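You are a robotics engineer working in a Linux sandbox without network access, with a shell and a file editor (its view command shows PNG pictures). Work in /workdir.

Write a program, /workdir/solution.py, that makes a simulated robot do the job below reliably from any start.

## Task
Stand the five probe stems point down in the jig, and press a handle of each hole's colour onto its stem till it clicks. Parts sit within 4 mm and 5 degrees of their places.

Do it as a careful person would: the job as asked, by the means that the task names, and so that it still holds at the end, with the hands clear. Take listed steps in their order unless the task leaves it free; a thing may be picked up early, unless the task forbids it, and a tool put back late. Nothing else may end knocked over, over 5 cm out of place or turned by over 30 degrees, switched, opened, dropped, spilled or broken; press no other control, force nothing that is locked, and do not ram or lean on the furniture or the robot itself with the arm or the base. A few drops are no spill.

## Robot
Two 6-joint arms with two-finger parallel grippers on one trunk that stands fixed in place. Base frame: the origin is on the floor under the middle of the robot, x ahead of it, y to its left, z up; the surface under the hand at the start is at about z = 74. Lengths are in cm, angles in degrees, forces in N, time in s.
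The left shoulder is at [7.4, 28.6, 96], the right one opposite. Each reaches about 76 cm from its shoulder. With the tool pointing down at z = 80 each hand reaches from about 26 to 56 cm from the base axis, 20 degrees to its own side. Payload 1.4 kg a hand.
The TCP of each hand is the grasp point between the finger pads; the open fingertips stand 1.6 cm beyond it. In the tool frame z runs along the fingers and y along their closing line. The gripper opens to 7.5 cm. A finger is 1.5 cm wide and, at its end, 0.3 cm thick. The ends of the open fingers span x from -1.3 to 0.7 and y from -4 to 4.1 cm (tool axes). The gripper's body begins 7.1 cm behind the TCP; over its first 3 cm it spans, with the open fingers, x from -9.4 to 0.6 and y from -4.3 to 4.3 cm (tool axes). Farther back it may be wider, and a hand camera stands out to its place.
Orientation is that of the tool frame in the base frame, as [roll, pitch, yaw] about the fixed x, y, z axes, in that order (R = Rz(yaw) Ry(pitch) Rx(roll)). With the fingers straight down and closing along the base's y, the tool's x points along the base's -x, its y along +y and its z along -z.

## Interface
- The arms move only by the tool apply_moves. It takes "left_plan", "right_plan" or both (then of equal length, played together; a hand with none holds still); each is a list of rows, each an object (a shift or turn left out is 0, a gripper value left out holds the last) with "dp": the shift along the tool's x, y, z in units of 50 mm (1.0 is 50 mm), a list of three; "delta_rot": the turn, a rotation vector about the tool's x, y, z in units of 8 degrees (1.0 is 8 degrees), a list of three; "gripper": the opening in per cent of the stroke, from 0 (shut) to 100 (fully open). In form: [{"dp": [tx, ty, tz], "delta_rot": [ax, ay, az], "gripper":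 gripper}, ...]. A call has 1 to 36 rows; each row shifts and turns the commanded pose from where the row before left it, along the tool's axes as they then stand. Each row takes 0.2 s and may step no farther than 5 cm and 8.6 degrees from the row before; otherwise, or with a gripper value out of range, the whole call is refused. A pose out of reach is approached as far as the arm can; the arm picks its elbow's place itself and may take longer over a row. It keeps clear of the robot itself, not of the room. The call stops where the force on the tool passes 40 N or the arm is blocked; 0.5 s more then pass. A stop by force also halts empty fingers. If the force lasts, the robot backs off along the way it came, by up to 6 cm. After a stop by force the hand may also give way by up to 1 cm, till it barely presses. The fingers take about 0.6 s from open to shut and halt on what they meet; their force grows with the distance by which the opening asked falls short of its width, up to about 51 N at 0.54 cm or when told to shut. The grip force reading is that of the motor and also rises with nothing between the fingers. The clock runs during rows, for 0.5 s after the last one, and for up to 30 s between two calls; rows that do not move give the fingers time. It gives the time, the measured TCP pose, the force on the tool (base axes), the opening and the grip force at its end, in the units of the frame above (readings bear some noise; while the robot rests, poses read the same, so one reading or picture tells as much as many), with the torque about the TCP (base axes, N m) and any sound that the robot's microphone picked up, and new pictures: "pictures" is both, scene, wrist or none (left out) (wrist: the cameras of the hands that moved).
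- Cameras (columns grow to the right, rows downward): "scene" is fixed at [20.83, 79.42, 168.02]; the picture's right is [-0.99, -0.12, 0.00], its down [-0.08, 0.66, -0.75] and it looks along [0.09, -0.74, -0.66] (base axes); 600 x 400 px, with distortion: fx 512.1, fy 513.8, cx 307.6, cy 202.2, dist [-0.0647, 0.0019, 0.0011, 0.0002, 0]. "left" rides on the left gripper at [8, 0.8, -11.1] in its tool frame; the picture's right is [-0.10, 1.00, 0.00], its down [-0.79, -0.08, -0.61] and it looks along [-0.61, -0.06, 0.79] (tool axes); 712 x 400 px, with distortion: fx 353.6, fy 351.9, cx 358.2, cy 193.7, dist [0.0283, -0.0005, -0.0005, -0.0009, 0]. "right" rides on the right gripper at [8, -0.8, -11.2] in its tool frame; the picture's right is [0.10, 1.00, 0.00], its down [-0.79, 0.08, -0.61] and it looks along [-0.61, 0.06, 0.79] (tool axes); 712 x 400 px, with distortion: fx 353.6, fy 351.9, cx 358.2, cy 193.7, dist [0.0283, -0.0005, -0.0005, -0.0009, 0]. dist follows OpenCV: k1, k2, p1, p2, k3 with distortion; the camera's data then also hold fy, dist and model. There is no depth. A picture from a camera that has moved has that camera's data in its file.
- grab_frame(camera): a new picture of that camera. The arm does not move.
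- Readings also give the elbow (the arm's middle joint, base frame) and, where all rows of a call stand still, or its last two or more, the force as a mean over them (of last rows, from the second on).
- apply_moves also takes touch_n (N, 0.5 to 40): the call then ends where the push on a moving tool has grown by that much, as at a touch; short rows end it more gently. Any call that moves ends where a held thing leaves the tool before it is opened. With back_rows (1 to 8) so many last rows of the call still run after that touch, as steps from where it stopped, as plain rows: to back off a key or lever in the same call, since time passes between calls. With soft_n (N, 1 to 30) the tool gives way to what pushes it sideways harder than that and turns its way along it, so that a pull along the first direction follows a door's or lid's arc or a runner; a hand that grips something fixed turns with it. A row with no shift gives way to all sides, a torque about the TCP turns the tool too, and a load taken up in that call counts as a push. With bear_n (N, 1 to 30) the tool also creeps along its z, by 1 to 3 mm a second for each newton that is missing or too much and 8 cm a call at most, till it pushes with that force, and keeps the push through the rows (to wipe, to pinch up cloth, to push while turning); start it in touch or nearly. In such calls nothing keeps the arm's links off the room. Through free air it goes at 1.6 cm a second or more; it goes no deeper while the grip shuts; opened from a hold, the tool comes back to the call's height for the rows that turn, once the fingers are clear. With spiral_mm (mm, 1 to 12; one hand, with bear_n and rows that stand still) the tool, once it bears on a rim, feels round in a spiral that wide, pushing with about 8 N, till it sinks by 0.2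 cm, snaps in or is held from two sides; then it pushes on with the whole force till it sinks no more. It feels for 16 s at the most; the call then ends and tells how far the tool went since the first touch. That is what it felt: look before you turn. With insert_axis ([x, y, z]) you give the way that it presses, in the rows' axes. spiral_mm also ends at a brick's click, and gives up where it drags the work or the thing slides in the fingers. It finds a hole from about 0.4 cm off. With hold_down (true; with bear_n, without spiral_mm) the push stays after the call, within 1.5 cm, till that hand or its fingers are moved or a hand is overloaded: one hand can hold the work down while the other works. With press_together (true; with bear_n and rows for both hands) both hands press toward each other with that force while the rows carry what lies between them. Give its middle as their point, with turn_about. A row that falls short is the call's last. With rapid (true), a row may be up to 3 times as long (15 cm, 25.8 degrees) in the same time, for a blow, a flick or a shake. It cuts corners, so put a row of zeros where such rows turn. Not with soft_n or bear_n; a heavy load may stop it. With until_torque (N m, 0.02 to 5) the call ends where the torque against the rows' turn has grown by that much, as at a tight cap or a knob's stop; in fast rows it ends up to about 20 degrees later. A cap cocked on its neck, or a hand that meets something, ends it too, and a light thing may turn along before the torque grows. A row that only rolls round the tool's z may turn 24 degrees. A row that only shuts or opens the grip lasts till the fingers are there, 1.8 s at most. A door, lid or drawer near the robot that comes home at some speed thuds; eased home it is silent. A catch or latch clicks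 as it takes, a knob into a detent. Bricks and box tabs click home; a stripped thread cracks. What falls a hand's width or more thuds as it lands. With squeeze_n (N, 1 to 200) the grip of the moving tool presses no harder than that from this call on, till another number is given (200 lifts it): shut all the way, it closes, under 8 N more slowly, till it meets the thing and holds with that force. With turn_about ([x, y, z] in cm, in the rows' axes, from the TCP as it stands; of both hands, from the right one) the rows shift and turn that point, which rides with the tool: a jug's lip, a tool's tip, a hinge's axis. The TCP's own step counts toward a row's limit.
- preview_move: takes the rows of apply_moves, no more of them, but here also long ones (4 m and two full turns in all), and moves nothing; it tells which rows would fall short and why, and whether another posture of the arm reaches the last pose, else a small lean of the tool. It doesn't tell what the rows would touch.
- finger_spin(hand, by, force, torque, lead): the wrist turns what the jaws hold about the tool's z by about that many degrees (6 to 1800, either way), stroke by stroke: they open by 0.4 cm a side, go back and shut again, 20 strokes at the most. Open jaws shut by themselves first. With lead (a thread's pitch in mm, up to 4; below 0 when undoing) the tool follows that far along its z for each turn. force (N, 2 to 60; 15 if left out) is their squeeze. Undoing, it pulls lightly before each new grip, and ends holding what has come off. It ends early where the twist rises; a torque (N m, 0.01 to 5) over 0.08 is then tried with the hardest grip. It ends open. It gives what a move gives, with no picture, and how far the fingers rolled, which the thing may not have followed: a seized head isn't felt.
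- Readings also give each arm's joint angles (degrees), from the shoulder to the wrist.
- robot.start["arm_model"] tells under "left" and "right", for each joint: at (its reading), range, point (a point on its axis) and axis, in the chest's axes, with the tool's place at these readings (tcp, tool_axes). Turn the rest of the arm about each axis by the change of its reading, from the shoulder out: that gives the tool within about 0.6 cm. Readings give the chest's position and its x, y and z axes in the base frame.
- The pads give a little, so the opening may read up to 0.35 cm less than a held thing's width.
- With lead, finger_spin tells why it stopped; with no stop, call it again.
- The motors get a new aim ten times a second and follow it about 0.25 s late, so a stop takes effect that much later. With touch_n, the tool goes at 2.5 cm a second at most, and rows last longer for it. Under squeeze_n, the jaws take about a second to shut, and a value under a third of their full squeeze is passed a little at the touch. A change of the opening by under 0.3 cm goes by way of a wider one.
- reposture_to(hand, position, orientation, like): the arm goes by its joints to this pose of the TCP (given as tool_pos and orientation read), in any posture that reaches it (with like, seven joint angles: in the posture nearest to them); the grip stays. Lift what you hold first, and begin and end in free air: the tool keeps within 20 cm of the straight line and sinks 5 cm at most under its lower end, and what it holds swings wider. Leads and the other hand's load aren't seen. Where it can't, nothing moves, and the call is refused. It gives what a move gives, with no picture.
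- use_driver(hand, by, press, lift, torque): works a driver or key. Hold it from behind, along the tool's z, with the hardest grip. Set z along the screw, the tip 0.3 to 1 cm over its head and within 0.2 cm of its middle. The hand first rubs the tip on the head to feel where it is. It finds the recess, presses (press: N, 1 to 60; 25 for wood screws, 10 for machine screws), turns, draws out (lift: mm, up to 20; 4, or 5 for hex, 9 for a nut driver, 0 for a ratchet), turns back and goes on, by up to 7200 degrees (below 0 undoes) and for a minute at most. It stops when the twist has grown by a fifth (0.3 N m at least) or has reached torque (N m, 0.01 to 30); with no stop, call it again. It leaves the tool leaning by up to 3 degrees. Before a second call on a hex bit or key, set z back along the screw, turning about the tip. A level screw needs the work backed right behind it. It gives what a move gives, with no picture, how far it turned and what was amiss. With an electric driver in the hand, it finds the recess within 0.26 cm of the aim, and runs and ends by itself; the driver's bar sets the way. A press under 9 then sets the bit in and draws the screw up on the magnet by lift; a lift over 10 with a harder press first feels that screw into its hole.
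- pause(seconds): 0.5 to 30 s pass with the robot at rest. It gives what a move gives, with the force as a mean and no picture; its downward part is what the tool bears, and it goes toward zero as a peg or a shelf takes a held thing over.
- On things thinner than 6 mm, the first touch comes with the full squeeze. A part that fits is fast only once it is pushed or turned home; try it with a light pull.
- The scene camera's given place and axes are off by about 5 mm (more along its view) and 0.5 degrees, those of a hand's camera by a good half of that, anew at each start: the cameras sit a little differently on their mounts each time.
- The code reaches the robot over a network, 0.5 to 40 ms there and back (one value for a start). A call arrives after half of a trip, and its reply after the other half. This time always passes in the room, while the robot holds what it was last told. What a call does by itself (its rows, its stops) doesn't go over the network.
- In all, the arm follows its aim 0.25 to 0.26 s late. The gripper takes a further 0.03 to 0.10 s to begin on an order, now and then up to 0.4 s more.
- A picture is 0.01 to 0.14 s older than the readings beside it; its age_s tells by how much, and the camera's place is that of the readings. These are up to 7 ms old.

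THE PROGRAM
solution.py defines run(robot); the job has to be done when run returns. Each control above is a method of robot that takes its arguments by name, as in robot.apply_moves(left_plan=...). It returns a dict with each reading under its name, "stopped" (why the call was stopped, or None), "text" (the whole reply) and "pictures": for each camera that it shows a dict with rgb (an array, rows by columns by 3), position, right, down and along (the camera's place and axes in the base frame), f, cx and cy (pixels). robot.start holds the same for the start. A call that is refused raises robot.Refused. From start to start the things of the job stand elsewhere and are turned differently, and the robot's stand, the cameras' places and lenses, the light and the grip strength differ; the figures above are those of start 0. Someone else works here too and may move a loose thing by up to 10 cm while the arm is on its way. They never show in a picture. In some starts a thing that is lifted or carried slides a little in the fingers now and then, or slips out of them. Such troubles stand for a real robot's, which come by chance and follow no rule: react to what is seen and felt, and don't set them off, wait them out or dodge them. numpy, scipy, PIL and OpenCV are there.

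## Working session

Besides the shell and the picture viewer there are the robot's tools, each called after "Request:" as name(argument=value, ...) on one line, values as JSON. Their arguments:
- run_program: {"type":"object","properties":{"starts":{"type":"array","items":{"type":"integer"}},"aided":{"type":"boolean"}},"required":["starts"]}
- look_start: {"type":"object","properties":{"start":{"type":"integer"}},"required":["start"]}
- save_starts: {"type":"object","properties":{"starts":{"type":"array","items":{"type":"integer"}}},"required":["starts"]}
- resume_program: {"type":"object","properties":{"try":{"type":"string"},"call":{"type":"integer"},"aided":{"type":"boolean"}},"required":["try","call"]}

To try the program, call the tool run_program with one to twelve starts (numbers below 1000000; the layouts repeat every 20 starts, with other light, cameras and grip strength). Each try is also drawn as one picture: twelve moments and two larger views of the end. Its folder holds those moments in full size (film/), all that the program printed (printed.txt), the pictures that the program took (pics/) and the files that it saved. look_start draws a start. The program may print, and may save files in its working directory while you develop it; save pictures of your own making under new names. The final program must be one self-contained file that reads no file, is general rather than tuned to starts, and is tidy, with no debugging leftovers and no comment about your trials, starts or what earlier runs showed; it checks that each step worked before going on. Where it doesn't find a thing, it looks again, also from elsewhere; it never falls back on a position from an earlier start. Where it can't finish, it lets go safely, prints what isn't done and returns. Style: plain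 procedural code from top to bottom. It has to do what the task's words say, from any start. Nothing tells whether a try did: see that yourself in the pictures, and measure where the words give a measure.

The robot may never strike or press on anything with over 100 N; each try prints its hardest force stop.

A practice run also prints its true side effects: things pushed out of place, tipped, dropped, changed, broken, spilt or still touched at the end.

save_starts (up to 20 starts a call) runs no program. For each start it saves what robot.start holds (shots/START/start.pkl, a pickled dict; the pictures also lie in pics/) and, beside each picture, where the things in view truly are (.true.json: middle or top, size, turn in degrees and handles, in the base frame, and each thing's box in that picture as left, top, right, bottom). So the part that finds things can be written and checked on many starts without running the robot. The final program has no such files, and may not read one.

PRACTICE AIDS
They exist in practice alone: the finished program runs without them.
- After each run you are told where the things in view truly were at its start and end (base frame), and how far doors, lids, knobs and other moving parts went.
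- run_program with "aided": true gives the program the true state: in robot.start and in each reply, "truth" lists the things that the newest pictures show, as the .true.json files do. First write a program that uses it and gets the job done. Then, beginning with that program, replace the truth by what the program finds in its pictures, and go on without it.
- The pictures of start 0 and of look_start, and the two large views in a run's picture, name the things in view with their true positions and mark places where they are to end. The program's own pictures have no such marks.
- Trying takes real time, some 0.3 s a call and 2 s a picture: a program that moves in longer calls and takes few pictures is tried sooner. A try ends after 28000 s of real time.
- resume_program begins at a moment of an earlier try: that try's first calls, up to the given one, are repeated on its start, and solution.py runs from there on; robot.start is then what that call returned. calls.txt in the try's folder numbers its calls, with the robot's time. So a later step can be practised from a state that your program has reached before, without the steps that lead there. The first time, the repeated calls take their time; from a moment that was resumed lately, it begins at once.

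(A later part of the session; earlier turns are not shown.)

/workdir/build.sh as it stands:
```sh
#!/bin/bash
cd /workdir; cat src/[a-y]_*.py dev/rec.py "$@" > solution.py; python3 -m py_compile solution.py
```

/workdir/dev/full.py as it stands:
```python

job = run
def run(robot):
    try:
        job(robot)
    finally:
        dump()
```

Request:
run_program(starts=[1000,2341,5182,7723,10404,23145,48826,90067,123408,355529,607810,999991])

```text
start 1000: the program ran to its end; ended at 776 s after 481 calls; force stops 0; side effects: none; picture: runs/034_start1000/film.png
truly, at the start (base frame, cm): probe stem middle [23.5, -21.4, 76.6], turned 90.0 degrees; probe stem middle [27.1, -21.6, 76.6], turned 90.0 degrees; probe stem middle [30.7, -21.8, 76.6], turned 90.0 degrees; probe stem middle [34.3, -21.4, 76.6], turned 90.0 degrees; probe stem middle [37.9, -21.6, 76.6], turned 90.0 degrees; red handle middle [36.0, 5.2, 75.7], turned 102.0 degrees; yellow handle middle [29.2, 2.9, 75.7], turned 102.0 degrees; green handle middle [39.4, 6.4, 75.7], turned 102.0 degrees; blue handle middle [25.8, 1.8, 75.7], turned 102.0 degrees; black handle middle [32.6, 4.1, 75.7], turned 102.0 degrees; stem rest middle [30.7, -21.6, 75.4], turned -90.0 degrees; yellow hose plug middle [29.5, 18.9, 74.7], turned 90.0 degrees; green hose plug middle [38.1, 18.9, 74.7], turned 90.0 degrees; blue hose plug middle [33.8, 14.9, 74.7], turned 90.0 degrees; red hose plug middle [25.2, 14.9, 74.7], turned 90.0 degrees; hose chart middle [68.9, 35.0, 87.3], turned -90.0 degrees
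truly, at the end (base frame, cm): probe stem middle [48.1, -10.1, 84.9], turned -167.0 degrees; probe stem middle [47.9, -14.9, 84.9], turned -166.0 degrees; probe stem middle [47.9, -19.6, 84.9], turned -157.0 degrees; probe stem middle [48.0, -0.3, 84.9], turned -166.0 degrees; probe stem middle [47.9, -5.2, 84.9], turned -168.0 degrees; red handle middle [48.0, -0.2, 95.7], turned -153.0 degrees; yellow handle middle [47.7, -5.1, 95.7], turned 179.0 degrees; green handle middle [48.2, -10.3, 95.7], turned -139.0 degrees; blue handle middle [47.7, -14.9, 95.7], turned -176.0 degrees; black handle middle [47.7, -19.5, 95.7], turned -140.0 degrees; stem rest middle [30.5, -21.6, 75.4], turned -90.0 degrees; yellow hose plug middle [29.5, 18.9, 74.7], turned 90.0 degrees; red hose plug middle [25.2, 14.9, 74.7], turned 90.0 degrees; blue hose plug middle [33.8, 14.9, 74.7], turned 90.0 degrees; green hose plug middle [38.1, 18.9, 74.7], turned 90.0 degrees; handle board middle [33.5, 4.0, 74.5], turned -71.0 degrees
All five probes stand in the jig, and each handle has clicked.

start 2341: the program ran to its end; ended at 750 s after 471 calls; force stops 0; side effects: none; picture: runs/034_start2341/film.png
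truly, at the start (base frame, cm): probe stem middle [27.8, -26.6, 76.6], turned 107.0 degrees; probe stem middle [31.3, -25.8, 76.6], turned 107.0 degrees; probe stem middle [34.8, -24.9, 76.6], turned 107.0 degrees; probe stem middle [38.2, -23.4, 76.6], turned 107.0 degrees; probe stem middle [41.6, -22.5, 76.6], turned 107.0 degrees; red handle middle [36.8, 4.2, 75.7], turned 76.0 degrees; yellow handle middle [29.7, 5.2, 75.7], turned 76.0 degrees; green handle middle [40.4, 3.7, 75.7], turned 76.0 degrees; blue handle middle [26.1, 5.7, 75.7], turned 76.0 degrees; black handle middle [33.2, 4.7, 75.7], turned 76.0 degrees; stem rest middle [34.8, -24.7, 75.4], turned -73.0 degrees; yellow hose plug middle [29.5, 18.9, 74.7], turned 90.0 degrees; green hose plug middle [38.1, 18.9, 74.7], turned 90.0 degrees; blue hose plug middle [33.8, 14.9, 74.7], turned 90.0 degrees; red hose plug middle [25.2, 14.9, 74.7], turned 90.0 degrees; leaflet middle [66.6, -13.2, 87.3], turned -80.0 degrees
truly, at the end (base frame, cm): probe stem middle [48.1, -14.9, 84.9], turned -171.0 degrees; probe stem middle [47.9, -19.8, 84.9], turned -158.0 degrees; probe stem middle [48.1, -10.1, 84.9], turned -171.0 degrees; probe stem middle [48.1, -5.3, 84.9], turned -170.0 degrees; probe stem middle [47.9, -0.3, 84.9], turned -165.0 degrees; red handle middle [47.7, -0.3, 95.7], turned -150.0 degrees; yellow handle middle [48.1, -5.5, 95.7], turned -179.0 degrees; green handle middle [48.2, -10.1, 95.7], turned -152.0 degrees; blue handle middle [48.2, -15.0, 95.7], turned -173.0 degrees; black handle middle [47.9, -19.9, 95.7], turned -154.0 degrees; stem rest middle [34.7, -24.7, 75.4], turned -73.0 degrees; yellow hose plug middle [29.5, 18.9, 74.7], turned 90.0 degrees; red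 hose plug middle [25.2, 14.9, 74.7], turned 90.0 degrees; blue hose plug middle [33.8, 14.9, 74.7], turned 90.0 degrees; green hose plug middle [38.1, 18.9, 74.7], turned 90.0 degrees; handle board middle [33.8, 4.8, 74.5], turned -95.0 degrees
All five probes stand in the jig, and each handle has clicked.

start 5182: the program ran to its end; ended at 1290 s after 724 calls; force stops 0; side effects: none; picture: runs/034_start5182/film.png
truly, at the start (base frame, cm): probe stem middle [28.9, -20.0, 76.6], turned 92.0 degrees; probe stem middle [32.5, -20.1, 76.6], turned 92.0 degrees; probe stem middle [36.1, -20.2, 76.6], turned 92.0 degrees; probe stem middle [39.7, -19.7, 76.6], turned 92.0 degrees; probe stem middle [43.3, -19.8, 76.6], turned 92.0 degrees; red handle middle [40.9, -2.1, 75.7], turned 80.0 degrees; yellow handle middle [33.7, -1.6, 75.7], turned 80.0 degrees; green handle middle [44.5, -2.4, 75.7], turned 80.0 degrees; blue handle middle [30.1, -1.4, 75.7], turned 80.0 degrees; black handle middle [37.3, -1.9, 75.7], turned 80.0 degrees; handle board middle [37.3, -1.9, 74.5], turned -94.0 degrees; stem rest middle [36.1, -20.0, 75.4], turned -88.0 degrees; red hose plug middle [30.2, 19.9, 74.7], turned 90.0 degrees; blue hose plug middle [38.8, 19.9, 74.7], turned 90.0 degrees; yellow hose plug middle [34.5, 23.9, 74.7], turned 90.0 degrees; green hose plug middle [43.1, 23.9, 74.7], turned 90.0 degrees
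truly, at the end (base frame, cm): probe stem middle [52.9, -4.9, 84.9], turned -166.0 degrees; probe stem middle [52.9, -14.8, 84.9], turned -157.0 degrees; probe stem middle [52.9, -9.9, 84.9], turned -163.0 degrees; probe stem middle [52.9, -0.1, 84.9], turned -165.0 degrees; probe stem middle [52.9, 4.5, 84.9], turned -158.0 degrees; red handle middle [52.7, 4.5, 95.7], turned -179.0 degrees; yellow handle middle [52.7, 0.0, 95.7], turned -167.0 degrees; green handle middle [52.7, -4.8, 95.7], turned 146.0 degrees; blue handle middle [52.8, -10.1, 95.7], turned -176.0 degrees; black handle middle [52.9, -15.0, 95.7], turned -161.0 degrees; red hose plug middle [30.2, 19.9, 74.7], turned 90.0 degrees; yellow hose plug middle [34.5, 23.9, 74.7], turned 90.0 degrees; stem rest middle [36.1, -20.0, 75.4], turned -89.0 degrees; blue hose plug middle [38.8, 19.9, 74.7], turned 90.0 degrees; green hose plug middle [43.1, 23.9, 74.7], turned 90.0 degrees; handle board middle [39.4, -2.9, 74.5], turned -95.0 degrees
At the green hole: the part slipped out of the right hand.
At the green hole: the right hand is held up.
At the green hole: the right hand is held up.
At the green hole: the right hand is held up.
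At the green hole: the right hand is held up.
At the red hole: the right hand is held up.
At the red hole: the right hand is held up.
At the red hole: the right hand is held up.
At the red hole: the fingers did not close on the red handle.
At the red hole: the right hand is held up.
At the green hole: the right hand is held up.
At the green hole: the right hand is held up.
All five probes stand in the jig, and each handle has clicked.

start 7723: the program ran to its end; ended at 744 s after 476 calls; force stops 0; side effects: none; picture: runs/034_start7723/film.png
truly, at the start (base frame, cm): probe stem middle [30.2, -19.1, 76.6], turned 99.0 degrees; probe stem middle [33.8, -18.7, 76.6], turned 99.0 degrees; probe stem middle [37.4, -18.3, 76.6], turned 99.0 degrees; probe stem middle [40.9, -17.4, 76.6], turned 99.0 degrees; probe stem middle [44.5, -17.0, 76.6], turned 99.0 degrees; red handle middle [40.3, 3.6, 75.7], turned 91.0 degrees; yellow handle middle [33.1, 2.6, 75.7], turned 91.0 degrees; green handle middle [43.8, 4.1, 75.7], turned 91.0 degrees; blue handle middle [29.6, 2.1, 75.7], turned 91.0 degrees; black handle middle [36.7, 3.1, 75.7], turned 91.0 degrees; red hose plug middle [30.2, 14.9, 74.7], turned 90.0 degrees; handle board middle [36.7, 3.1, 74.5], turned -82.0 degrees; blue hose plug middle [38.8, 14.9, 74.7], turned 90.0 degrees; yellow hose plug middle [34.5, 18.9, 74.7], turned 90.0 degrees; stem rest middle [37.4, -18.1, 75.4], turned -81.0 degrees; green hose plug middle [43.1, 18.9, 74.7], turned 90.0 degrees
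truly, at the end (base frame, cm): probe stem middle [52.9, -19.5, 84.9], turned -159.0 degrees; probe stem middle [53.1, -14.9, 84.9], turned -163.0 degrees; probe stem middle [52.9, -10.0, 84.9], turned -164.0 degrees; probe stem middle [52.9, -5.3, 84.9], turned -169.0 degrees; probe stem middle [53.0, -0.3, 84.9], turned -160.0 degrees; red handle middle [53.0, -0.2, 95.7], turned -154.0 degrees; yellow handle middle [52.8, -5.5, 95.7], turned -175.0 degrees; green handle middle [52.7, -9.9, 95.7], turned -150.0 degrees; blue handle middle [53.2, -15.0, 95.7], turned -179.0 degrees; black handle middle [52.7, -19.5, 95.7], turned -162.0 degrees; red hose plug middle [30.2, 14.9, 74.7], turned 90.0 degrees; stem rest middle [37.1, -18.2, 75.4], turned -82.0 degrees; blue hose plug middle [38.8, 14.9, 74.7], turned 90.0 degrees; green hose plug middle [43.1, 18.9, 74.7], turned 90.0 degrees; handle board middle [37.0, 3.1, 74.5], turned -81.0 degrees
All five probes stand in the jig, and each handle has clicked.

start 10404: the program ran to its end; ended at 747 s after 479 calls; force stops 0; side effects: none; picture: runs/034_start10404/film.png
truly, at the start (base frame, cm): probe stem middle [30.8, -16.7, 76.6], turned 83.0 degrees; probe stem middle [34.4, -17.3, 76.6], turned 83.0 degrees; probe stem middle [37.9, -17.9, 76.6], turned 83.0 degrees; probe stem middle [41.6, -17.9, 76.6], turned 83.0 degrees; probe stem middle [45.1, -18.6, 76.6], turned 83.0 degrees; red handle middle [42.0, 8.7, 75.7], turned 81.0 degrees; yellow handle middle [34.8, 9.1, 75.7], turned 81.0 degrees; green handle middle [45.6, 8.5, 75.7], turned 81.0 degrees; blue handle middle [31.2, 9.3, 75.7], turned 81.0 degrees; black handle middle [38.4, 8.9, 75.7], turned 81.0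 degrees; stem rest middle [38.0, -17.7, 75.4], turned -97.0 degrees; handle board middle [38.4, 8.9, 74.5], turned -93.0 degrees; red hose plug middle [30.2, 19.9, 74.7], turned 90.0 degrees; blue hose plug middle [38.8, 19.9, 74.7], turned 90.0 degrees; yellow hose plug middle [34.5, 23.9, 74.7], turned 90.0 degrees; green hose plug middle [43.1, 23.9, 74.7], turned 90.0 degrees
truly, at the end (base frame, cm): probe stem middle [52.9, -14.7, 84.9], turned -157.0 degrees; probe stem middle [52.9, -9.9, 84.9], turned -167.0 degrees; probe stem middle [53.1, -0.3, 84.9], turned -164.0 degrees; probe stem middle [52.9, 4.5, 84.9], turned -167.0 degrees; probe stem middle [52.9, -5.0, 84.9], turned -152.0 degrees; red handle middle [52.7, 4.5, 95.7], turned -138.0 degrees; yellow handle middle [53.2, -0.5, 95.7], turned -178.0 degrees; green handle middle [52.7, -5.0, 95.7], turned 161.0 degrees; blue handle middle [52.7, -9.9, 95.7], turned -178.0 degrees; black handle middle [52.8, -14.9, 95.7], turned 167.0 degrees; red hose plug middle [30.2, 19.9, 74.7], turned 90.0 degrees; yellow hose plug middle [34.5, 23.9, 74.7], turned 90.0 degrees; blue hose plug middle [38.8, 19.9, 74.7], turned 90.0 degrees; stem rest middle [37.2, -17.7, 75.4], turned -97.0 degrees; green hose plug middle [43.1, 23.9, 74.7], turned 90.0 degrees; handle board middle [38.3, 8.7, 74.5], turned -92.0 degrees
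All five probes stand in the jig, and each handle has clicked.

start 23145: the program ran to its end; ended at 771 s after 488 calls; force stops 0; side effects: none; picture: runs/034_start23145/film.png
truly, at the start (base frame, cm): probe stem middle [25.8, -10.9, 76.6], turned 86.0 degrees; probe stem middle [29.4, -11.3, 76.6], turned 86.0 degrees; probe stem middle [33.0, -11.7, 76.6], turned 86.0 degrees; probe stem middle [36.6, -11.6, 76.6], turned 86.0 degrees; probe stem middle [40.2, -12.0, 76.6], turned 86.0 degrees; red handle middle [36.8, 7.8, 75.7], turned 78.0 degrees; yellow handle middle [29.6, 8.6, 75.7], turned 78.0 degrees; green handle middle [40.4, 7.5, 75.7], turned 78.0 degrees; blue handle middle [26.0, 9.0, 75.7], turned 78.0 degrees; black handle middle [33.2, 8.2, 75.7], turned 78.0 degrees; stem rest middle [33.0, -11.5, 75.4], turned -94.0 degrees; handle board middle [33.2, 8.2, 74.5], turned -96.0 degrees; red hose plug middle [25.2, 24.9, 74.7], turned 90.0 degrees; blue hose plug middle [33.8, 24.9, 74.7], turned 90.0 degrees; yellow hose plug middle [29.5, 28.9, 74.7], turned 90.0 degrees; green hose plug middle [38.1, 28.9, 74.7], turned 90.0 degrees
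truly, at the end (base frame, cm): probe stem middle [47.9, -4.7, 84.9], turned -169.0 degrees; probe stem middle [48.0, -9.5, 84.9], turned -150.0 degrees; probe stem middle [47.9, 0.0, 84.9], turned -168.0 degrees; probe stem middle [48.0, 9.7, 84.9], turned -169.0 degrees; probe stem middle [47.9, 4.8, 84.9], turned -149.0 degrees; red handle middle [48.1, 9.9, 95.7], turned 163.0 degrees; yellow handle middle [47.6, 4.7, 95.7], turned 177.0 degrees; green handle middle [47.7, 0.1, 95.7], turned -144.0 degrees; blue handle middle [47.8, -4.6, 95.7], turned -172.0 degrees; black handle middle [47.9, -9.3, 95.7], turned -157.0 degrees; stem rest middle [32.6, -11.5, 75.4], turned -94.0 degrees; handle board middle [33.1, 8.2, 74.5], turned -95.0 degrees
All five probes stand in the jig, and each handle has clicked.

start 48826: the program ran to its end; ended at 778 s after 488 calls; force stops 0; side effects: none; picture: runs/034_start48826/film.png
truly, at the start (base frame, cm): probe stem middle [30.0, -19.2, 76.6], turned 92.0 degrees; probe stem middle [33.6, -19.3, 76.6], turned 92.0 degrees; probe stem middle [37.2, -19.3, 76.6], turned 92.0 degrees; probe stem middle [40.8, -18.8, 76.6], turned 92.0 degrees; probe stem middle [44.4, -18.9, 76.6], turned 92.0 degrees; red handle middle [40.2, 1.1, 75.7], turned 95.0 degrees; yellow handle middle [33.1, -0.3, 75.7], turned 95.0 degrees; green handle middle [43.7, 1.8, 75.7], turned 95.0 degrees; blue handle middle [29.6, -1.0, 75.7], turned 95.0 degrees; black handle middle [36.6, 0.4, 75.7], turned 95.0 degrees; handle board middle [36.6, 0.4, 74.5], turned -79.0 degrees; red hose plug middle [30.2, 14.9, 74.7], turned 90.0 degrees; stem rest middle [37.2, -19.1, 75.4], turned -88.0 degrees; blue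 hose plug middle [38.8, 14.9, 74.7], turned 90.0 degrees; yellow hose plug middle [34.5, 18.9, 74.7], turned 90.0 degrees; green hose plug middle [43.1, 18.9, 74.7], turned 90.0 degrees
truly, at the end (base frame, cm): probe stem middle [52.9, -14.7, 84.9], turned -167.0 degrees; probe stem middle [52.9, -19.6, 84.9], turned -156.0 degrees; probe stem middle [52.9, -9.9, 84.9], turned -168.0 degrees; probe stem middle [53.1, -0.4, 84.9], turned -167.0 degrees; probe stem middle [52.9, -5.2, 84.9], turned -165.0 degrees; red handle middle [53.3, -0.3, 95.7], turned -157.0 degrees; yellow handle middle [52.9, -5.2, 95.7], turned -174.0 degrees; green handle middle [52.7, -9.8, 95.7], turned -159.0 degrees; blue handle middle [52.7, -14.6, 95.7], turned 176.0 degrees; black handle middle [52.7, -19.5, 95.7], turned -152.0 degrees; stem rest middle [37.0, -19.2, 75.4], turned -89.0 degrees; blue hose plug middle [38.8, 14.9, 74.7], turned 90.0 degrees; green hose plug middle [43.1, 18.9, 74.7], turned 90.0 degrees; handle board middle [37.4, 0.4, 74.5], turned -77.0 degrees
All five probes stand in the jig, and each handle has clicked.

start 90067: the program ran to its end; ended at 784 s after 498 calls; force stops 0; side effects: none; picture: runs/034_start90067/film.png
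truly, at the start (base frame, cm): probe stem middle [30.1, -22.6, 76.6], turned 99.0 degrees; probe stem middle [33.7, -22.2, 76.6], turned 99.0 degrees; probe stem middle [37.3, -21.9, 76.6], turned 99.0 degrees; probe stem middle [40.8, -21.0, 76.6], turned 99.0 degrees; probe stem middle [44.3, -20.6, 76.6], turned 99.0 degrees; red handle middle [41.8, -1.2, 75.7], turned 65.0 degrees; yellow handle middle [34.9, 1.1, 75.7], turned 65.0 degrees; green handle middle [45.2, -2.3, 75.7], turned 65.0 degrees; blue handle middle [31.5, 2.2, 75.7], turned 65.0 degrees; black handle middle [38.3, -0.1, 75.7], turned 65.0 degrees; stem rest middle [37.2, -21.7, 75.4], turned -81.0 degrees; handle board middle [38.3, -0.1, 74.5], turned -108.0 degrees; red hose plug middle [30.2, 19.9, 74.7], turned 90.0 degrees; blue hose plug middle [38.8, 19.9, 74.7], turned 90.0 degrees; yellow hose plug middle [34.5, 23.9, 74.7], turned 90.0 degrees; green hose plug middle [43.1, 23.9, 74.7], turned 90.0 degrees
truly, at the end (base frame, cm): probe stem middle [53.1, -9.9, 84.9], turned -167.0 degrees; probe stem middle [52.9, -14.7, 84.9], turned -162.0 degrees; probe stem middle [53.1, -5.0, 84.9], turned -166.0 degrees; probe stem middle [53.0, -0.3, 84.9], turned -165.0 degrees; probe stem middle [53.1, 4.5, 84.9], turned -162.0 degrees; red handle middle [53.3, 4.5, 95.7], turned 162.0 degrees; yellow handle middle [53.0, -0.5, 95.7], turned 175.0 degrees; green handle middle [53.2, -5.0, 95.7], turned -144.0 degrees; blue handle middle [53.1, -10.1, 95.7], turned 177.0 degrees; black handle middle [52.7, -14.8, 95.7], turned 155.0 degrees; red hose plug middle [30.2, 19.9, 74.7], turned 90.0 degrees; yellow hose plug middle [34.5, 23.9, 74.7], turned 90.0 degrees; stem rest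 middle [36.9, -21.8, 75.4], turned -81.0 degrees; blue hose plug middle [38.8, 19.9, 74.7], turned 90.0 degrees; green hose plug middle [43.1, 23.9, 74.7], turned 90.0 degrees; handle board middle [38.6, -0.4, 74.5], turned -106.0 degrees
All five probes stand in the jig, and each handle has clicked.

start 123408: the program ran to its end; ended at 772 s after 488 calls; force stops 0; side effects: none; picture: runs/034_start123408/film.png
truly, at the start (base frame, cm): probe stem middle [31.3, -0.9, 76.6], turned 90.0 degrees; probe stem middle [34.9, -1.2, 76.6], turned 90.0 degrees; probe stem middle [38.5, -1.4, 76.6], turned 90.0 degrees; probe stem middle [42.1, -1.0, 76.6], turned 90.0 degrees; probe stem middle [45.7, -1.2, 76.6], turned 90.0 degrees; red handle middle [40.6, 20.1, 75.7], turned 81.0 degrees; yellow handle middle [33.5, 20.4, 75.7], turned 81.0 degrees; green handle middle [44.2, 20.0, 75.7], turned 81.0 degrees; blue handle middle [29.9, 20.5, 75.7], turned 81.0 degrees; black handle middle [37.0, 20.2, 75.7], turned 81.0 degrees; red hose plug middle [30.2, 29.9, 74.7], turned 90.0 degrees; handle board middle [37.0, 20.2, 74.5], turned -92.0 degrees; blue hose plug middle [38.8, 29.9, 74.7], turned 90.0 degrees; yellow hose plug middle [34.5, 33.9, 74.7], turned 90.0 degrees; stem rest middle [38.5, -1.2, 75.4], turned -90.0 degrees; green hose plug middle [43.1, 33.9, 74.7], turned 90.0 degrees
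truly, at the end (base frame, cm): probe stem middle [52.9, -4.7, 84.9], turned -159.0 degrees; probe stem middle [52.9, 0.1, 84.9], turned -166.0 degrees; probe stem middle [52.9, 5.0, 84.9], turned -159.0 degrees; probe stem middle [52.9, 9.7, 84.9], turned -146.0 degrees; probe stem middle [53.0, 14.4, 84.9], turned -144.0 degrees; red handle middle [53.1, 14.2, 95.7], turned 152.0 degrees; yellow handle middle [52.9, 9.5, 95.7], turned 175.0 degrees; green handle middle [52.7, 5.1, 95.7], turned -180.0 degrees; blue handle middle [52.7, 0.1, 95.7], turned -177.0 degrees; black handle middle [52.7, -4.8, 95.7], turned 165.0 degrees; red hose plug middle [30.2, 29.9, 74.7], turned 90.0 degrees; yellow hose plug middle [34.5, 33.9, 74.7], turned 90.0 degrees; blue hose plug middle [38.8, 29.9, 74.7], turned 90.0 degrees; handle board middle [38.2, 18.9, 74.5], turned -87.0 degrees; green hose plug middle [43.1, 33.9, 74.7], turned 90.0 degrees; stem rest middle [37.6, -1.5, 75.4], turned -90.0 degrees
All five probes stand in the jig, and each handle has clicked.

start 355529: the program ran to its end; ended at 764 s after 485 calls; force stops 0; side effects: none; picture: runs/034_start355529/film.png
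truly, at the start (base frame, cm): probe stem middle [30.8, -15.2, 76.6], turned 95.0 degrees; probe stem middle [34.4, -15.1, 76.6], turned 95.0 degrees; probe stem middle [38.0, -15.0, 76.6], turned 95.0 degrees; probe stem middle [41.6, -14.3, 76.6], turned 95.0 degrees; probe stem middle [45.2, -14.2, 76.6], turned 95.0 degrees; red handle middle [42.0, 5.8, 75.7], turned 65.0 degrees; yellow handle middle [35.2, 8.2, 75.7], turned 65.0 degrees; green handle middle [45.4, 4.6, 75.7], turned 65.0 degrees; blue handle middle [31.8, 9.3, 75.7], turned 65.0 degrees; black handle middle [38.6, 7.0, 75.7], turned 65.0 degrees; red hose plug middle [30.2, 19.9, 74.7], turned 90.0 degrees; handle board middle [38.6, 7.0, 74.5], turned -109.0 degrees; stem rest middle [38.0, -14.8, 75.4], turned -85.0 degrees; blue hose plug middle [38.8, 19.9, 74.7], turned 90.0 degrees; yellow hose plug middle [34.5, 23.9, 74.7], turned 90.0 degrees; green hose plug middle [43.1, 23.9, 74.7], turned 90.0 degrees
truly, at the end (base frame, cm): probe stem middle [53.0, -14.5, 84.9], turned -158.0 degrees; probe stem middle [53.0, -10.0, 84.9], turned -165.0 degrees; probe stem middle [52.9, -0.3, 84.9], turned -161.0 degrees; probe stem middle [52.9, 4.5, 84.9], turned -161.0 degrees; red handle middle [52.8, 4.5, 95.7], turned 156.0 degrees; yellow handle middle [52.7, -0.3, 95.7], turned 175.0 degrees; green handle middle [53.0, -5.3, 95.7], turned 157.0 degrees; blue handle middle [53.1, -10.1, 95.7], turned 176.0 degrees; black handle middle [52.9, -14.3, 95.7], turned 162.0 degrees; red hose plug middle [30.2, 19.9, 74.7], turned 90.0 degrees; yellow hose plug middle [34.5, 23.9, 74.7], turned 90.0 degrees; blue hose plug middle [38.8, 19.9, 74.7], turned 90.0 degrees; green hose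 plug middle [43.1, 23.9, 74.7], turned 90.0 degrees; stem rest middle [37.9, -14.9, 75.4], turned -85.0 degrees; handle board middle [38.5, 6.9, 74.5], turned -107.0 degrees
All five probes stand in the jig, and each handle has clicked.

start 607810: the program ran to its end; ended at 761 s after 478 calls; force stops 0; side effects: none; picture: runs/034_start607810/film.png
truly, at the start (base frame, cm): probe stem middle [30.7, -25.4, 76.6], turned 96.0 degrees; probe stem middle [34.3, -25.2, 76.6], turned 96.0 degrees; probe stem middle [37.9, -25.0, 76.6], turned 96.0 degrees; probe stem middle [41.4, -24.2, 76.6], turned 96.0 degrees; probe stem middle [45.0, -23.9, 76.6], turned 96.0 degrees; red handle middle [41.1, -3.3, 75.7], turned 78.0 degrees; yellow handle middle [33.9, -2.6, 75.7], turned 78.0 degrees; green handle middle [44.7, -3.7, 75.7], turned 78.0 degrees; blue handle middle [30.4, -2.2, 75.7], turned 78.0 degrees; black handle middle [37.5, -3.0, 75.7], turned 78.0 degrees; yellow hose plug middle [34.5, 19.0, 74.7], turned 90.0 degrees; stem rest middle [37.9, -24.8, 75.4], turned -84.0 degrees; green hose plug middle [43.1, 19.0, 74.7], turned 90.0 degrees; red hose plug middle [30.2, 15.0, 74.7], turned 90.0 degrees; blue hose plug middle [38.8, 15.0, 74.7], turned 90.0 degrees; handle board middle [37.5, -3.0, 74.5], turned -96.0 degrees
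truly, at the end (base frame, cm): probe stem middle [53.1, -14.7, 84.9], turned -165.0 degrees; probe stem middle [53.1, -19.6, 84.9], turned -160.0 degrees; probe stem middle [52.9, -0.4, 84.9], turned -165.0 degrees; probe stem middle [52.9, -5.1, 84.9], turned -165.0 degrees; probe stem middle [53.0, -9.9, 84.9], turned -152.0 degrees; red handle middle [52.7, -0.4, 95.7], turned -161.0 degrees; yellow handle middle [52.7, -5.0, 95.7], turned 177.0 degrees; green handle middle [53.0, -9.7, 95.7], turned -155.0 degrees; blue handle middle [53.2, -14.6, 95.7], turned -178.0 degrees; black handle middle [53.1, -19.6, 95.7], turned -157.0 degrees; yellow hose plug middle [34.5, 19.0, 74.7], turned 90.0 degrees; stem rest middle [37.5, -24.8, 75.4], turned -84.0 degrees; red hose plug middle [30.2, 15.0, 74.7], turned 90.0 degrees; blue hose plug middle [38.8, 15.0, 74.7], turned 90.0 degrees; green hose plug middle [43.1, 19.0, 74.7], turned 90.0 degrees; handle board middle [37.7, -3.1, 74.5], turned -94.0 degrees
All five probes stand in the jig, and each handle has clicked.

start 999991: the program ran to its end; ended at 760 s after 477 calls; force stops 0; side effects: none; picture: runs/034_start999991/film.png
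truly, at the start (base frame, cm): probe stem middle [34.2, -16.1, 76.6], turned 118.0 degrees; probe stem middle [37.5, -14.6, 76.6], turned 118.0 degrees; probe stem middle [40.7, -13.1, 76.6], turned 118.0 degrees; probe stem middle [43.7, -11.0, 76.6], turned 118.0 degrees; probe stem middle [47.0, -9.5, 76.6], turned 118.0 degrees; red handle middle [42.4, 14.3, 75.7], turned 83.0 degrees; yellow handle middle [35.2, 14.5, 75.7], turned 83.0 degrees; green handle middle [46.0, 14.3, 75.7], turned 83.0 degrees; blue handle middle [31.6, 14.5, 75.7], turned 83.0 degrees; black handle middle [38.8, 14.4, 75.7], turned 83.0 degrees; stem rest middle [40.7, -12.9, 75.4], turned -62.0 degrees; handle board middle [38.8, 14.4, 74.5], turned -91.0 degrees; red hose plug middle [30.2, 29.9, 74.7], turned 90.0 degrees; blue hose plug middle [38.8, 29.9, 74.7], turned 90.0 degrees; yellow hose plug middle [34.5, 33.9, 74.7], turned 90.0 degrees; green hose plug middle [43.1, 33.9, 74.7], turned 90.0 degrees
truly, at the end (base frame, cm): probe stem middle [52.9, -4.7, 84.9], turned -159.0 degrees; probe stem middle [52.9, 0.1, 84.9], turned -165.0 degrees; probe stem middle [53.1, 9.6, 84.9], turned -166.0 degrees; probe stem middle [52.9, 14.5, 84.9], turned -165.0 degrees; probe stem middle [53.1, 5.0, 84.9], turned -158.0 degrees; red handle middle [52.7, 14.3, 95.7], turned 161.0 degrees; yellow handle middle [53.2, 9.5, 95.7], turned 176.0 degrees; green handle middle [53.2, 5.2, 95.7], turned 158.0 degrees; blue handle middle [52.7, -0.1, 95.7], turned -179.0 degrees; black handle middle [52.8, -4.8, 95.7], turned 160.0 degrees; blue hose plug middle [38.8, 29.9, 74.7], turned 90.0 degrees; green hose plug middle [43.1, 33.9, 74.7], turned 90.0 degrees; handle board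 middle [39.3, 13.5, 74.5], turned -89.0 degrees; stem rest middle [40.4, -13.0, 75.4], turned -62.0 degrees
All five probes stand in the jig, and each handle has clicked.
```

```bash
cd /workdir && md5sum solution.py && cp solution.py final_v1.py && cp -r src src_v7 && ls runs/034_start5182 runs/034_start5182/pics | head -20; ls runs/034_start5182/pics | wc -l; head -c 1500 runs/034_start5182/calls.txt; grep -n -iE "slip|left the|stopp|heard" runs/034_start5182/calls.txt | head
```

```text
228380f85bc8e8a42283e2d049e32aa2  solution.py
runs/034_start5182:
calls.txt
film
film.png
pics
printed.txt
solution.py

runs/034_start5182/pics:
000_left.json
000_left.png
000_right.json
000_right.png
000_scene.json
000_scene.png
008_right.json
008_right.png
010_right.json
010_right.png
013_right.json
354
1 2.4 s apply_moves
2 4.7 s apply_moves
3 6.4 s apply_moves
4 7.9 s apply_moves
5 11.8 s apply_moves
6 11.9 s grab_frame
7 14.4 s apply_moves
8 14.4 s grab_frame
9 17.8 s apply_moves
10 17.9 s grab_frame
11 21.1 s apply_moves
12 21.1 s grab_frame
13 23.3 s apply_moves
14 23.3 s grab_frame
15 26.0 s apply_moves
16 26.0 s grab_frame
17 28.4 s apply_moves
18 28.4 s grab_frame
19 31.1 s apply_moves
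20 31.1 s grab_frame
21 37.5 s apply_moves
22 37.5 s grab_frame
23 41.1 s apply_moves
24 41.1 s grab_frame
25 44.2 s apply_moves
26 44.2 s grab_frame
27 47.5 s apply_moves
28 47.5 s grab_frame
29 50.1 s apply_moves
30 50.2 s grab_frame
31 55.6 s apply_moves
32 59.8 s apply_moves
33 59.8 s grab_frame
34 63.1 s apply_moves
35 63.1 s grab_frame
36 66.6 s apply_moves
37 66.6 s grab_frame
38 68.8 s apply_moves
39 68.8 s grab_frame
40 71.1 s apply_moves
41 71.1 s grab_frame
42 73.4 s apply_moves
43 73.4 s grab_frame
44 78.5 s apply_moves
45 78.5 s grab_frame
46 81.2 s apply_moves
47 81.2 s grab_frame
48 83.4 s apply_moves
49 83.4 s grab_frame
50 86.1 s apply_moves
51 86.1 s grab_frame
52 89.4 s apply_moves
53 89.4 s grab_frame
54 93.5 s apply_moves
55 93.5 s grab_frame
56 99.0 s apply_moves
57 101.8 s apply_moves
58 101.8 s grab_frame
59 108.5 s apply_moves
60 112.1 s apply_moves
61 112.1 s grab_frame
62 113.7 s apply_moves
63 113.7 s grab_frame
64 121.4 s apply_moves
65 122.5 s apply_moves
66 122.5 s grab_frame
67 124.3 s apply_moves
68 125.2 s apply_moves
69 126.1 s apply_moves
70 127.7 s 
```

View /workdir/runs/034_start5182/film.png

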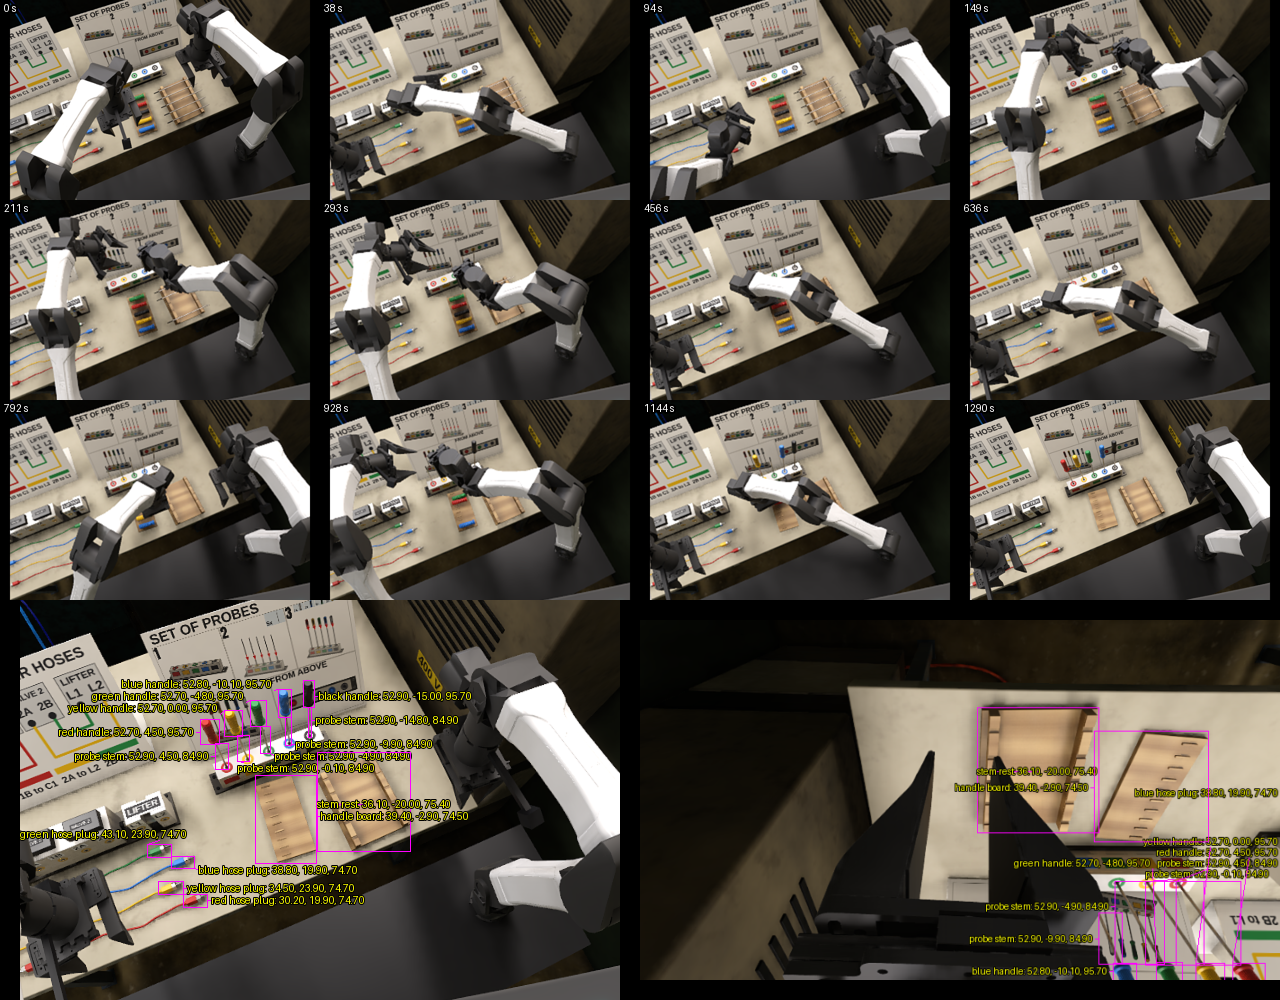

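```bash
cd /workdir && ./build.sh dev/full.py && echo built
```

```text
built
```

Request:
run_program(starts=[5182])

```text
start 5182: the program ran to its end; ended at 804 s after 498 calls; force stops 0; side effects: none; picture: runs/035_start5182/film.png
truly, at the start (base frame, cm): probe stem middle [28.9, -20.0, 76.6], turned 92.0 degrees; probe stem middle [32.5, -20.1, 76.6], turned 92.0 degrees; probe stem middle [36.1, -20.2, 76.6], turned 92.0 degrees; probe stem middle [39.7, -19.7, 76.6], turned 92.0 degrees; probe stem middle [43.3, -19.8, 76.6], turned 92.0 degrees; red handle middle [40.9, -2.1, 75.7], turned 80.0 degrees; yellow handle middle [33.7, -1.6, 75.7], turned 80.0 degrees; green handle middle [44.5, -2.4, 75.7], turned 80.0 degrees; blue handle middle [30.1, -1.4, 75.7], turned 80.0 degrees; black handle middle [37.3, -1.9, 75.7], turned 80.0 degrees; handle board middle [37.3, -1.9, 74.5], turned -94.0 degrees; stem rest middle [36.1, -20.0, 75.4], turned -88.0 degrees; red hose plug middle [30.2, 19.9, 74.7], turned 90.0 degrees; blue hose plug middle [38.8, 19.9, 74.7], turned 90.0 degrees; yellow hose plug middle [34.5, 23.9, 74.7], turned 90.0 degrees; green hose plug middle [43.1, 23.9, 74.7], turned 90.0 degrees
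truly, at the end (base frame, cm): probe stem middle [52.9, -4.9, 84.9], turned -166.0 degrees; probe stem middle [52.9, -14.6, 84.9], turned -153.0 degrees; probe stem middle [52.9, -9.8, 84.9], turned -175.0 degrees; probe stem middle [53.0, 4.5, 84.9], turned -165.0 degrees; probe stem middle [53.1, -0.2, 84.9], turned -166.0 degrees; red handle middle [53.1, 4.3, 95.7], turned -157.0 degrees; yellow handle middle [53.1, -0.2, 95.7], turned -174.0 degrees; green handle middle [52.8, -4.8, 95.7], turned -152.0 degrees; blue handle middle [52.7, -9.8, 95.7], turned -168.0 degrees; black handle middle [52.6, -14.6, 95.7], turned -158.0 degrees; red hose plug middle [30.2, 19.9, 74.7], turned 90.0 degrees; yellow hose plug middle [34.5, 23.9, 74.7], turned 90.0 degrees; stem rest middle [35.8, -20.0, 75.4], turned -89.0 degrees; blue hose plug middle [38.8, 19.9, 74.7], turned 90.0 degrees; green hose plug middle [43.1, 23.9, 74.7], turned 90.0 degrees; handle board middle [37.7, -2.0, 74.5], turned -93.0 degrees
```

```bash
cd /workdir && cp final_v1.py solution.py && ls runs/034_start5182/pics/*.png | xargs -n1 basename | sed 's/.png//' | awk -F_ '$1>255 && $1<470' | tr '\n' ' '; echo; sed -n '262,330p' runs/034_start5182/calls.txt | awk '{printf "%s:%s%s ", $1,$2,($4=="grab_frame"?"g":"")}'; cat runs/034_start5182/pics/008_right.json | head -c 700
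```

```text
258_right 261_right 267_right 272_left 276_left 280_left 294_left 297_left 300_left 304_right 306_right 309_right 323_right 328_left 330_left 336_right 346_right 349_right 351_right 355_right 364_right 368_left 370_left 376_right 386_right 389_left 391_left 398_right 406_right 408_right 411_right 421_right 424_right 426_right 429_right 438_right 441_right 443_right 446_right 455_right 459_right 461_right 464_right 
262:440.4 263:441.8 264:446.3 265:446.3g 266:447.9 267:447.9g 268:451.2 269:452.6 270:452.6g 271:453.7 272:454.6 273:455.9 274:457.3 275:460.0 276:461.0 277:462.3 278:464.2 279:468.6 280:469.7 281:471.2 282:475.2 283:475.2g 284:484.2 285:485.6 286:490.5 287:490.5g 288:492.1 289:492.1g 290:498.9 291:500.4 292:504.9 293:506.3 294:507.6 295:507.6g 296:509.0 297:509.9 298:511.0 299:512.6 300:514.7 301:519.2 302:520.8 303:524.7 304:524.7g 305:531.8 306:535.1 307:535.1g 308:536.7 309:536.7g 310:540.3 311:541.4 312:541.4g 313:542.7 314:543.9 315:545.2 316:546.9 317:549.0 318:553.5 319:554.8 320:558.8 321:558.8g 322:567.5 323:572.4 324:572.4g 325:574.0 326:574.0g 327:580.8 328:582.3 329:587.1 330:588.6 {"position": [27.0, -4.52, 108.47], "right": [-0.095, 0.9932, -0.0667], "down": [0.4385, 0.1019, 0.893], "along": [0.8937, 0.0556, -0.4452], "f": 353.6, "cx": 358.2, "cy": 193.7, "fy": 351.9, "dist": [0.0283, -0.0005, -0.0005, -0.0009, 0], "model": "radial", "age_s": 0.044}
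```

```bash
cd /workdir && cat > dev/sheet.py <<'E'
import sys,glob,cv2,numpy as np
run,cols,scale=sys.argv[1],int(sys.argv[2]),float(sys.argv[3]); ims=[]
for k in sys.argv[4:]:
    f=glob.glob('/workdir/runs/%s/pics/%03d_*.png'%(run,int(k)))[0]
    im=cv2.resize(cv2.imread(f),None,fx=scale,fy=scale,interpolation=cv2.INTER_AREA)
    cv2.putText(im,f.split('/')[-1][:-4],(4,16),0,0.55,(0,255,255),1); ims.append(im)
while len(ims)%cols: ims.append(0*ims[0])
cv2.imwrite('/workdir/v/a.png',np.vstack([np.hstack(ims[i:i+cols]) for i in range(0,len(ims),cols)]))
E
grep grab runs/034_start5182/calls.txt | awk '{print $1}' > /tmp/g.txt; ls runs/034_start5182/pics/*.png | xargs -n1 basename | grep -v '^000' | sort -n > /tmp/p.txt; paste /tmp/g.txt /tmp/p.txt | awk '$1>255 && $1<480 {printf "%s=%s ", $1, substr($2,1,5)}'; python3 dev/sheet.py 034_start5182 3 0.62 330 336 346 349 351 355 364 376 386 389 391 398
```

```text
256=294_l 259=297_l 261=300_l 265=304_r 267=306_r 270=309_r 283=323_r 287=328_l 289=330_l 295=336_r 304=346_r 307=349_r 309=351_r 312=355_r 321=364_r 324=368_l 326=370_l 332=376_r 341=386_r 344=389_l 346=391_l 352=398_r 360=406_r 362=408_r 365=411_r 374=421_r 377=424_r 379=426_r 382=429_r 390=438_r 393=441_r 395=443_r 398=446_r 407=455_r 410=459_r 412=461_r 415=464_r 425=474_r 428=478_l 430=480_l 436=486_r 444=494_r 446=496_r 449=499_r 455=506_r 460=511_l 464=515_l 468=519_l 469=520_l 470=521_r 
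```

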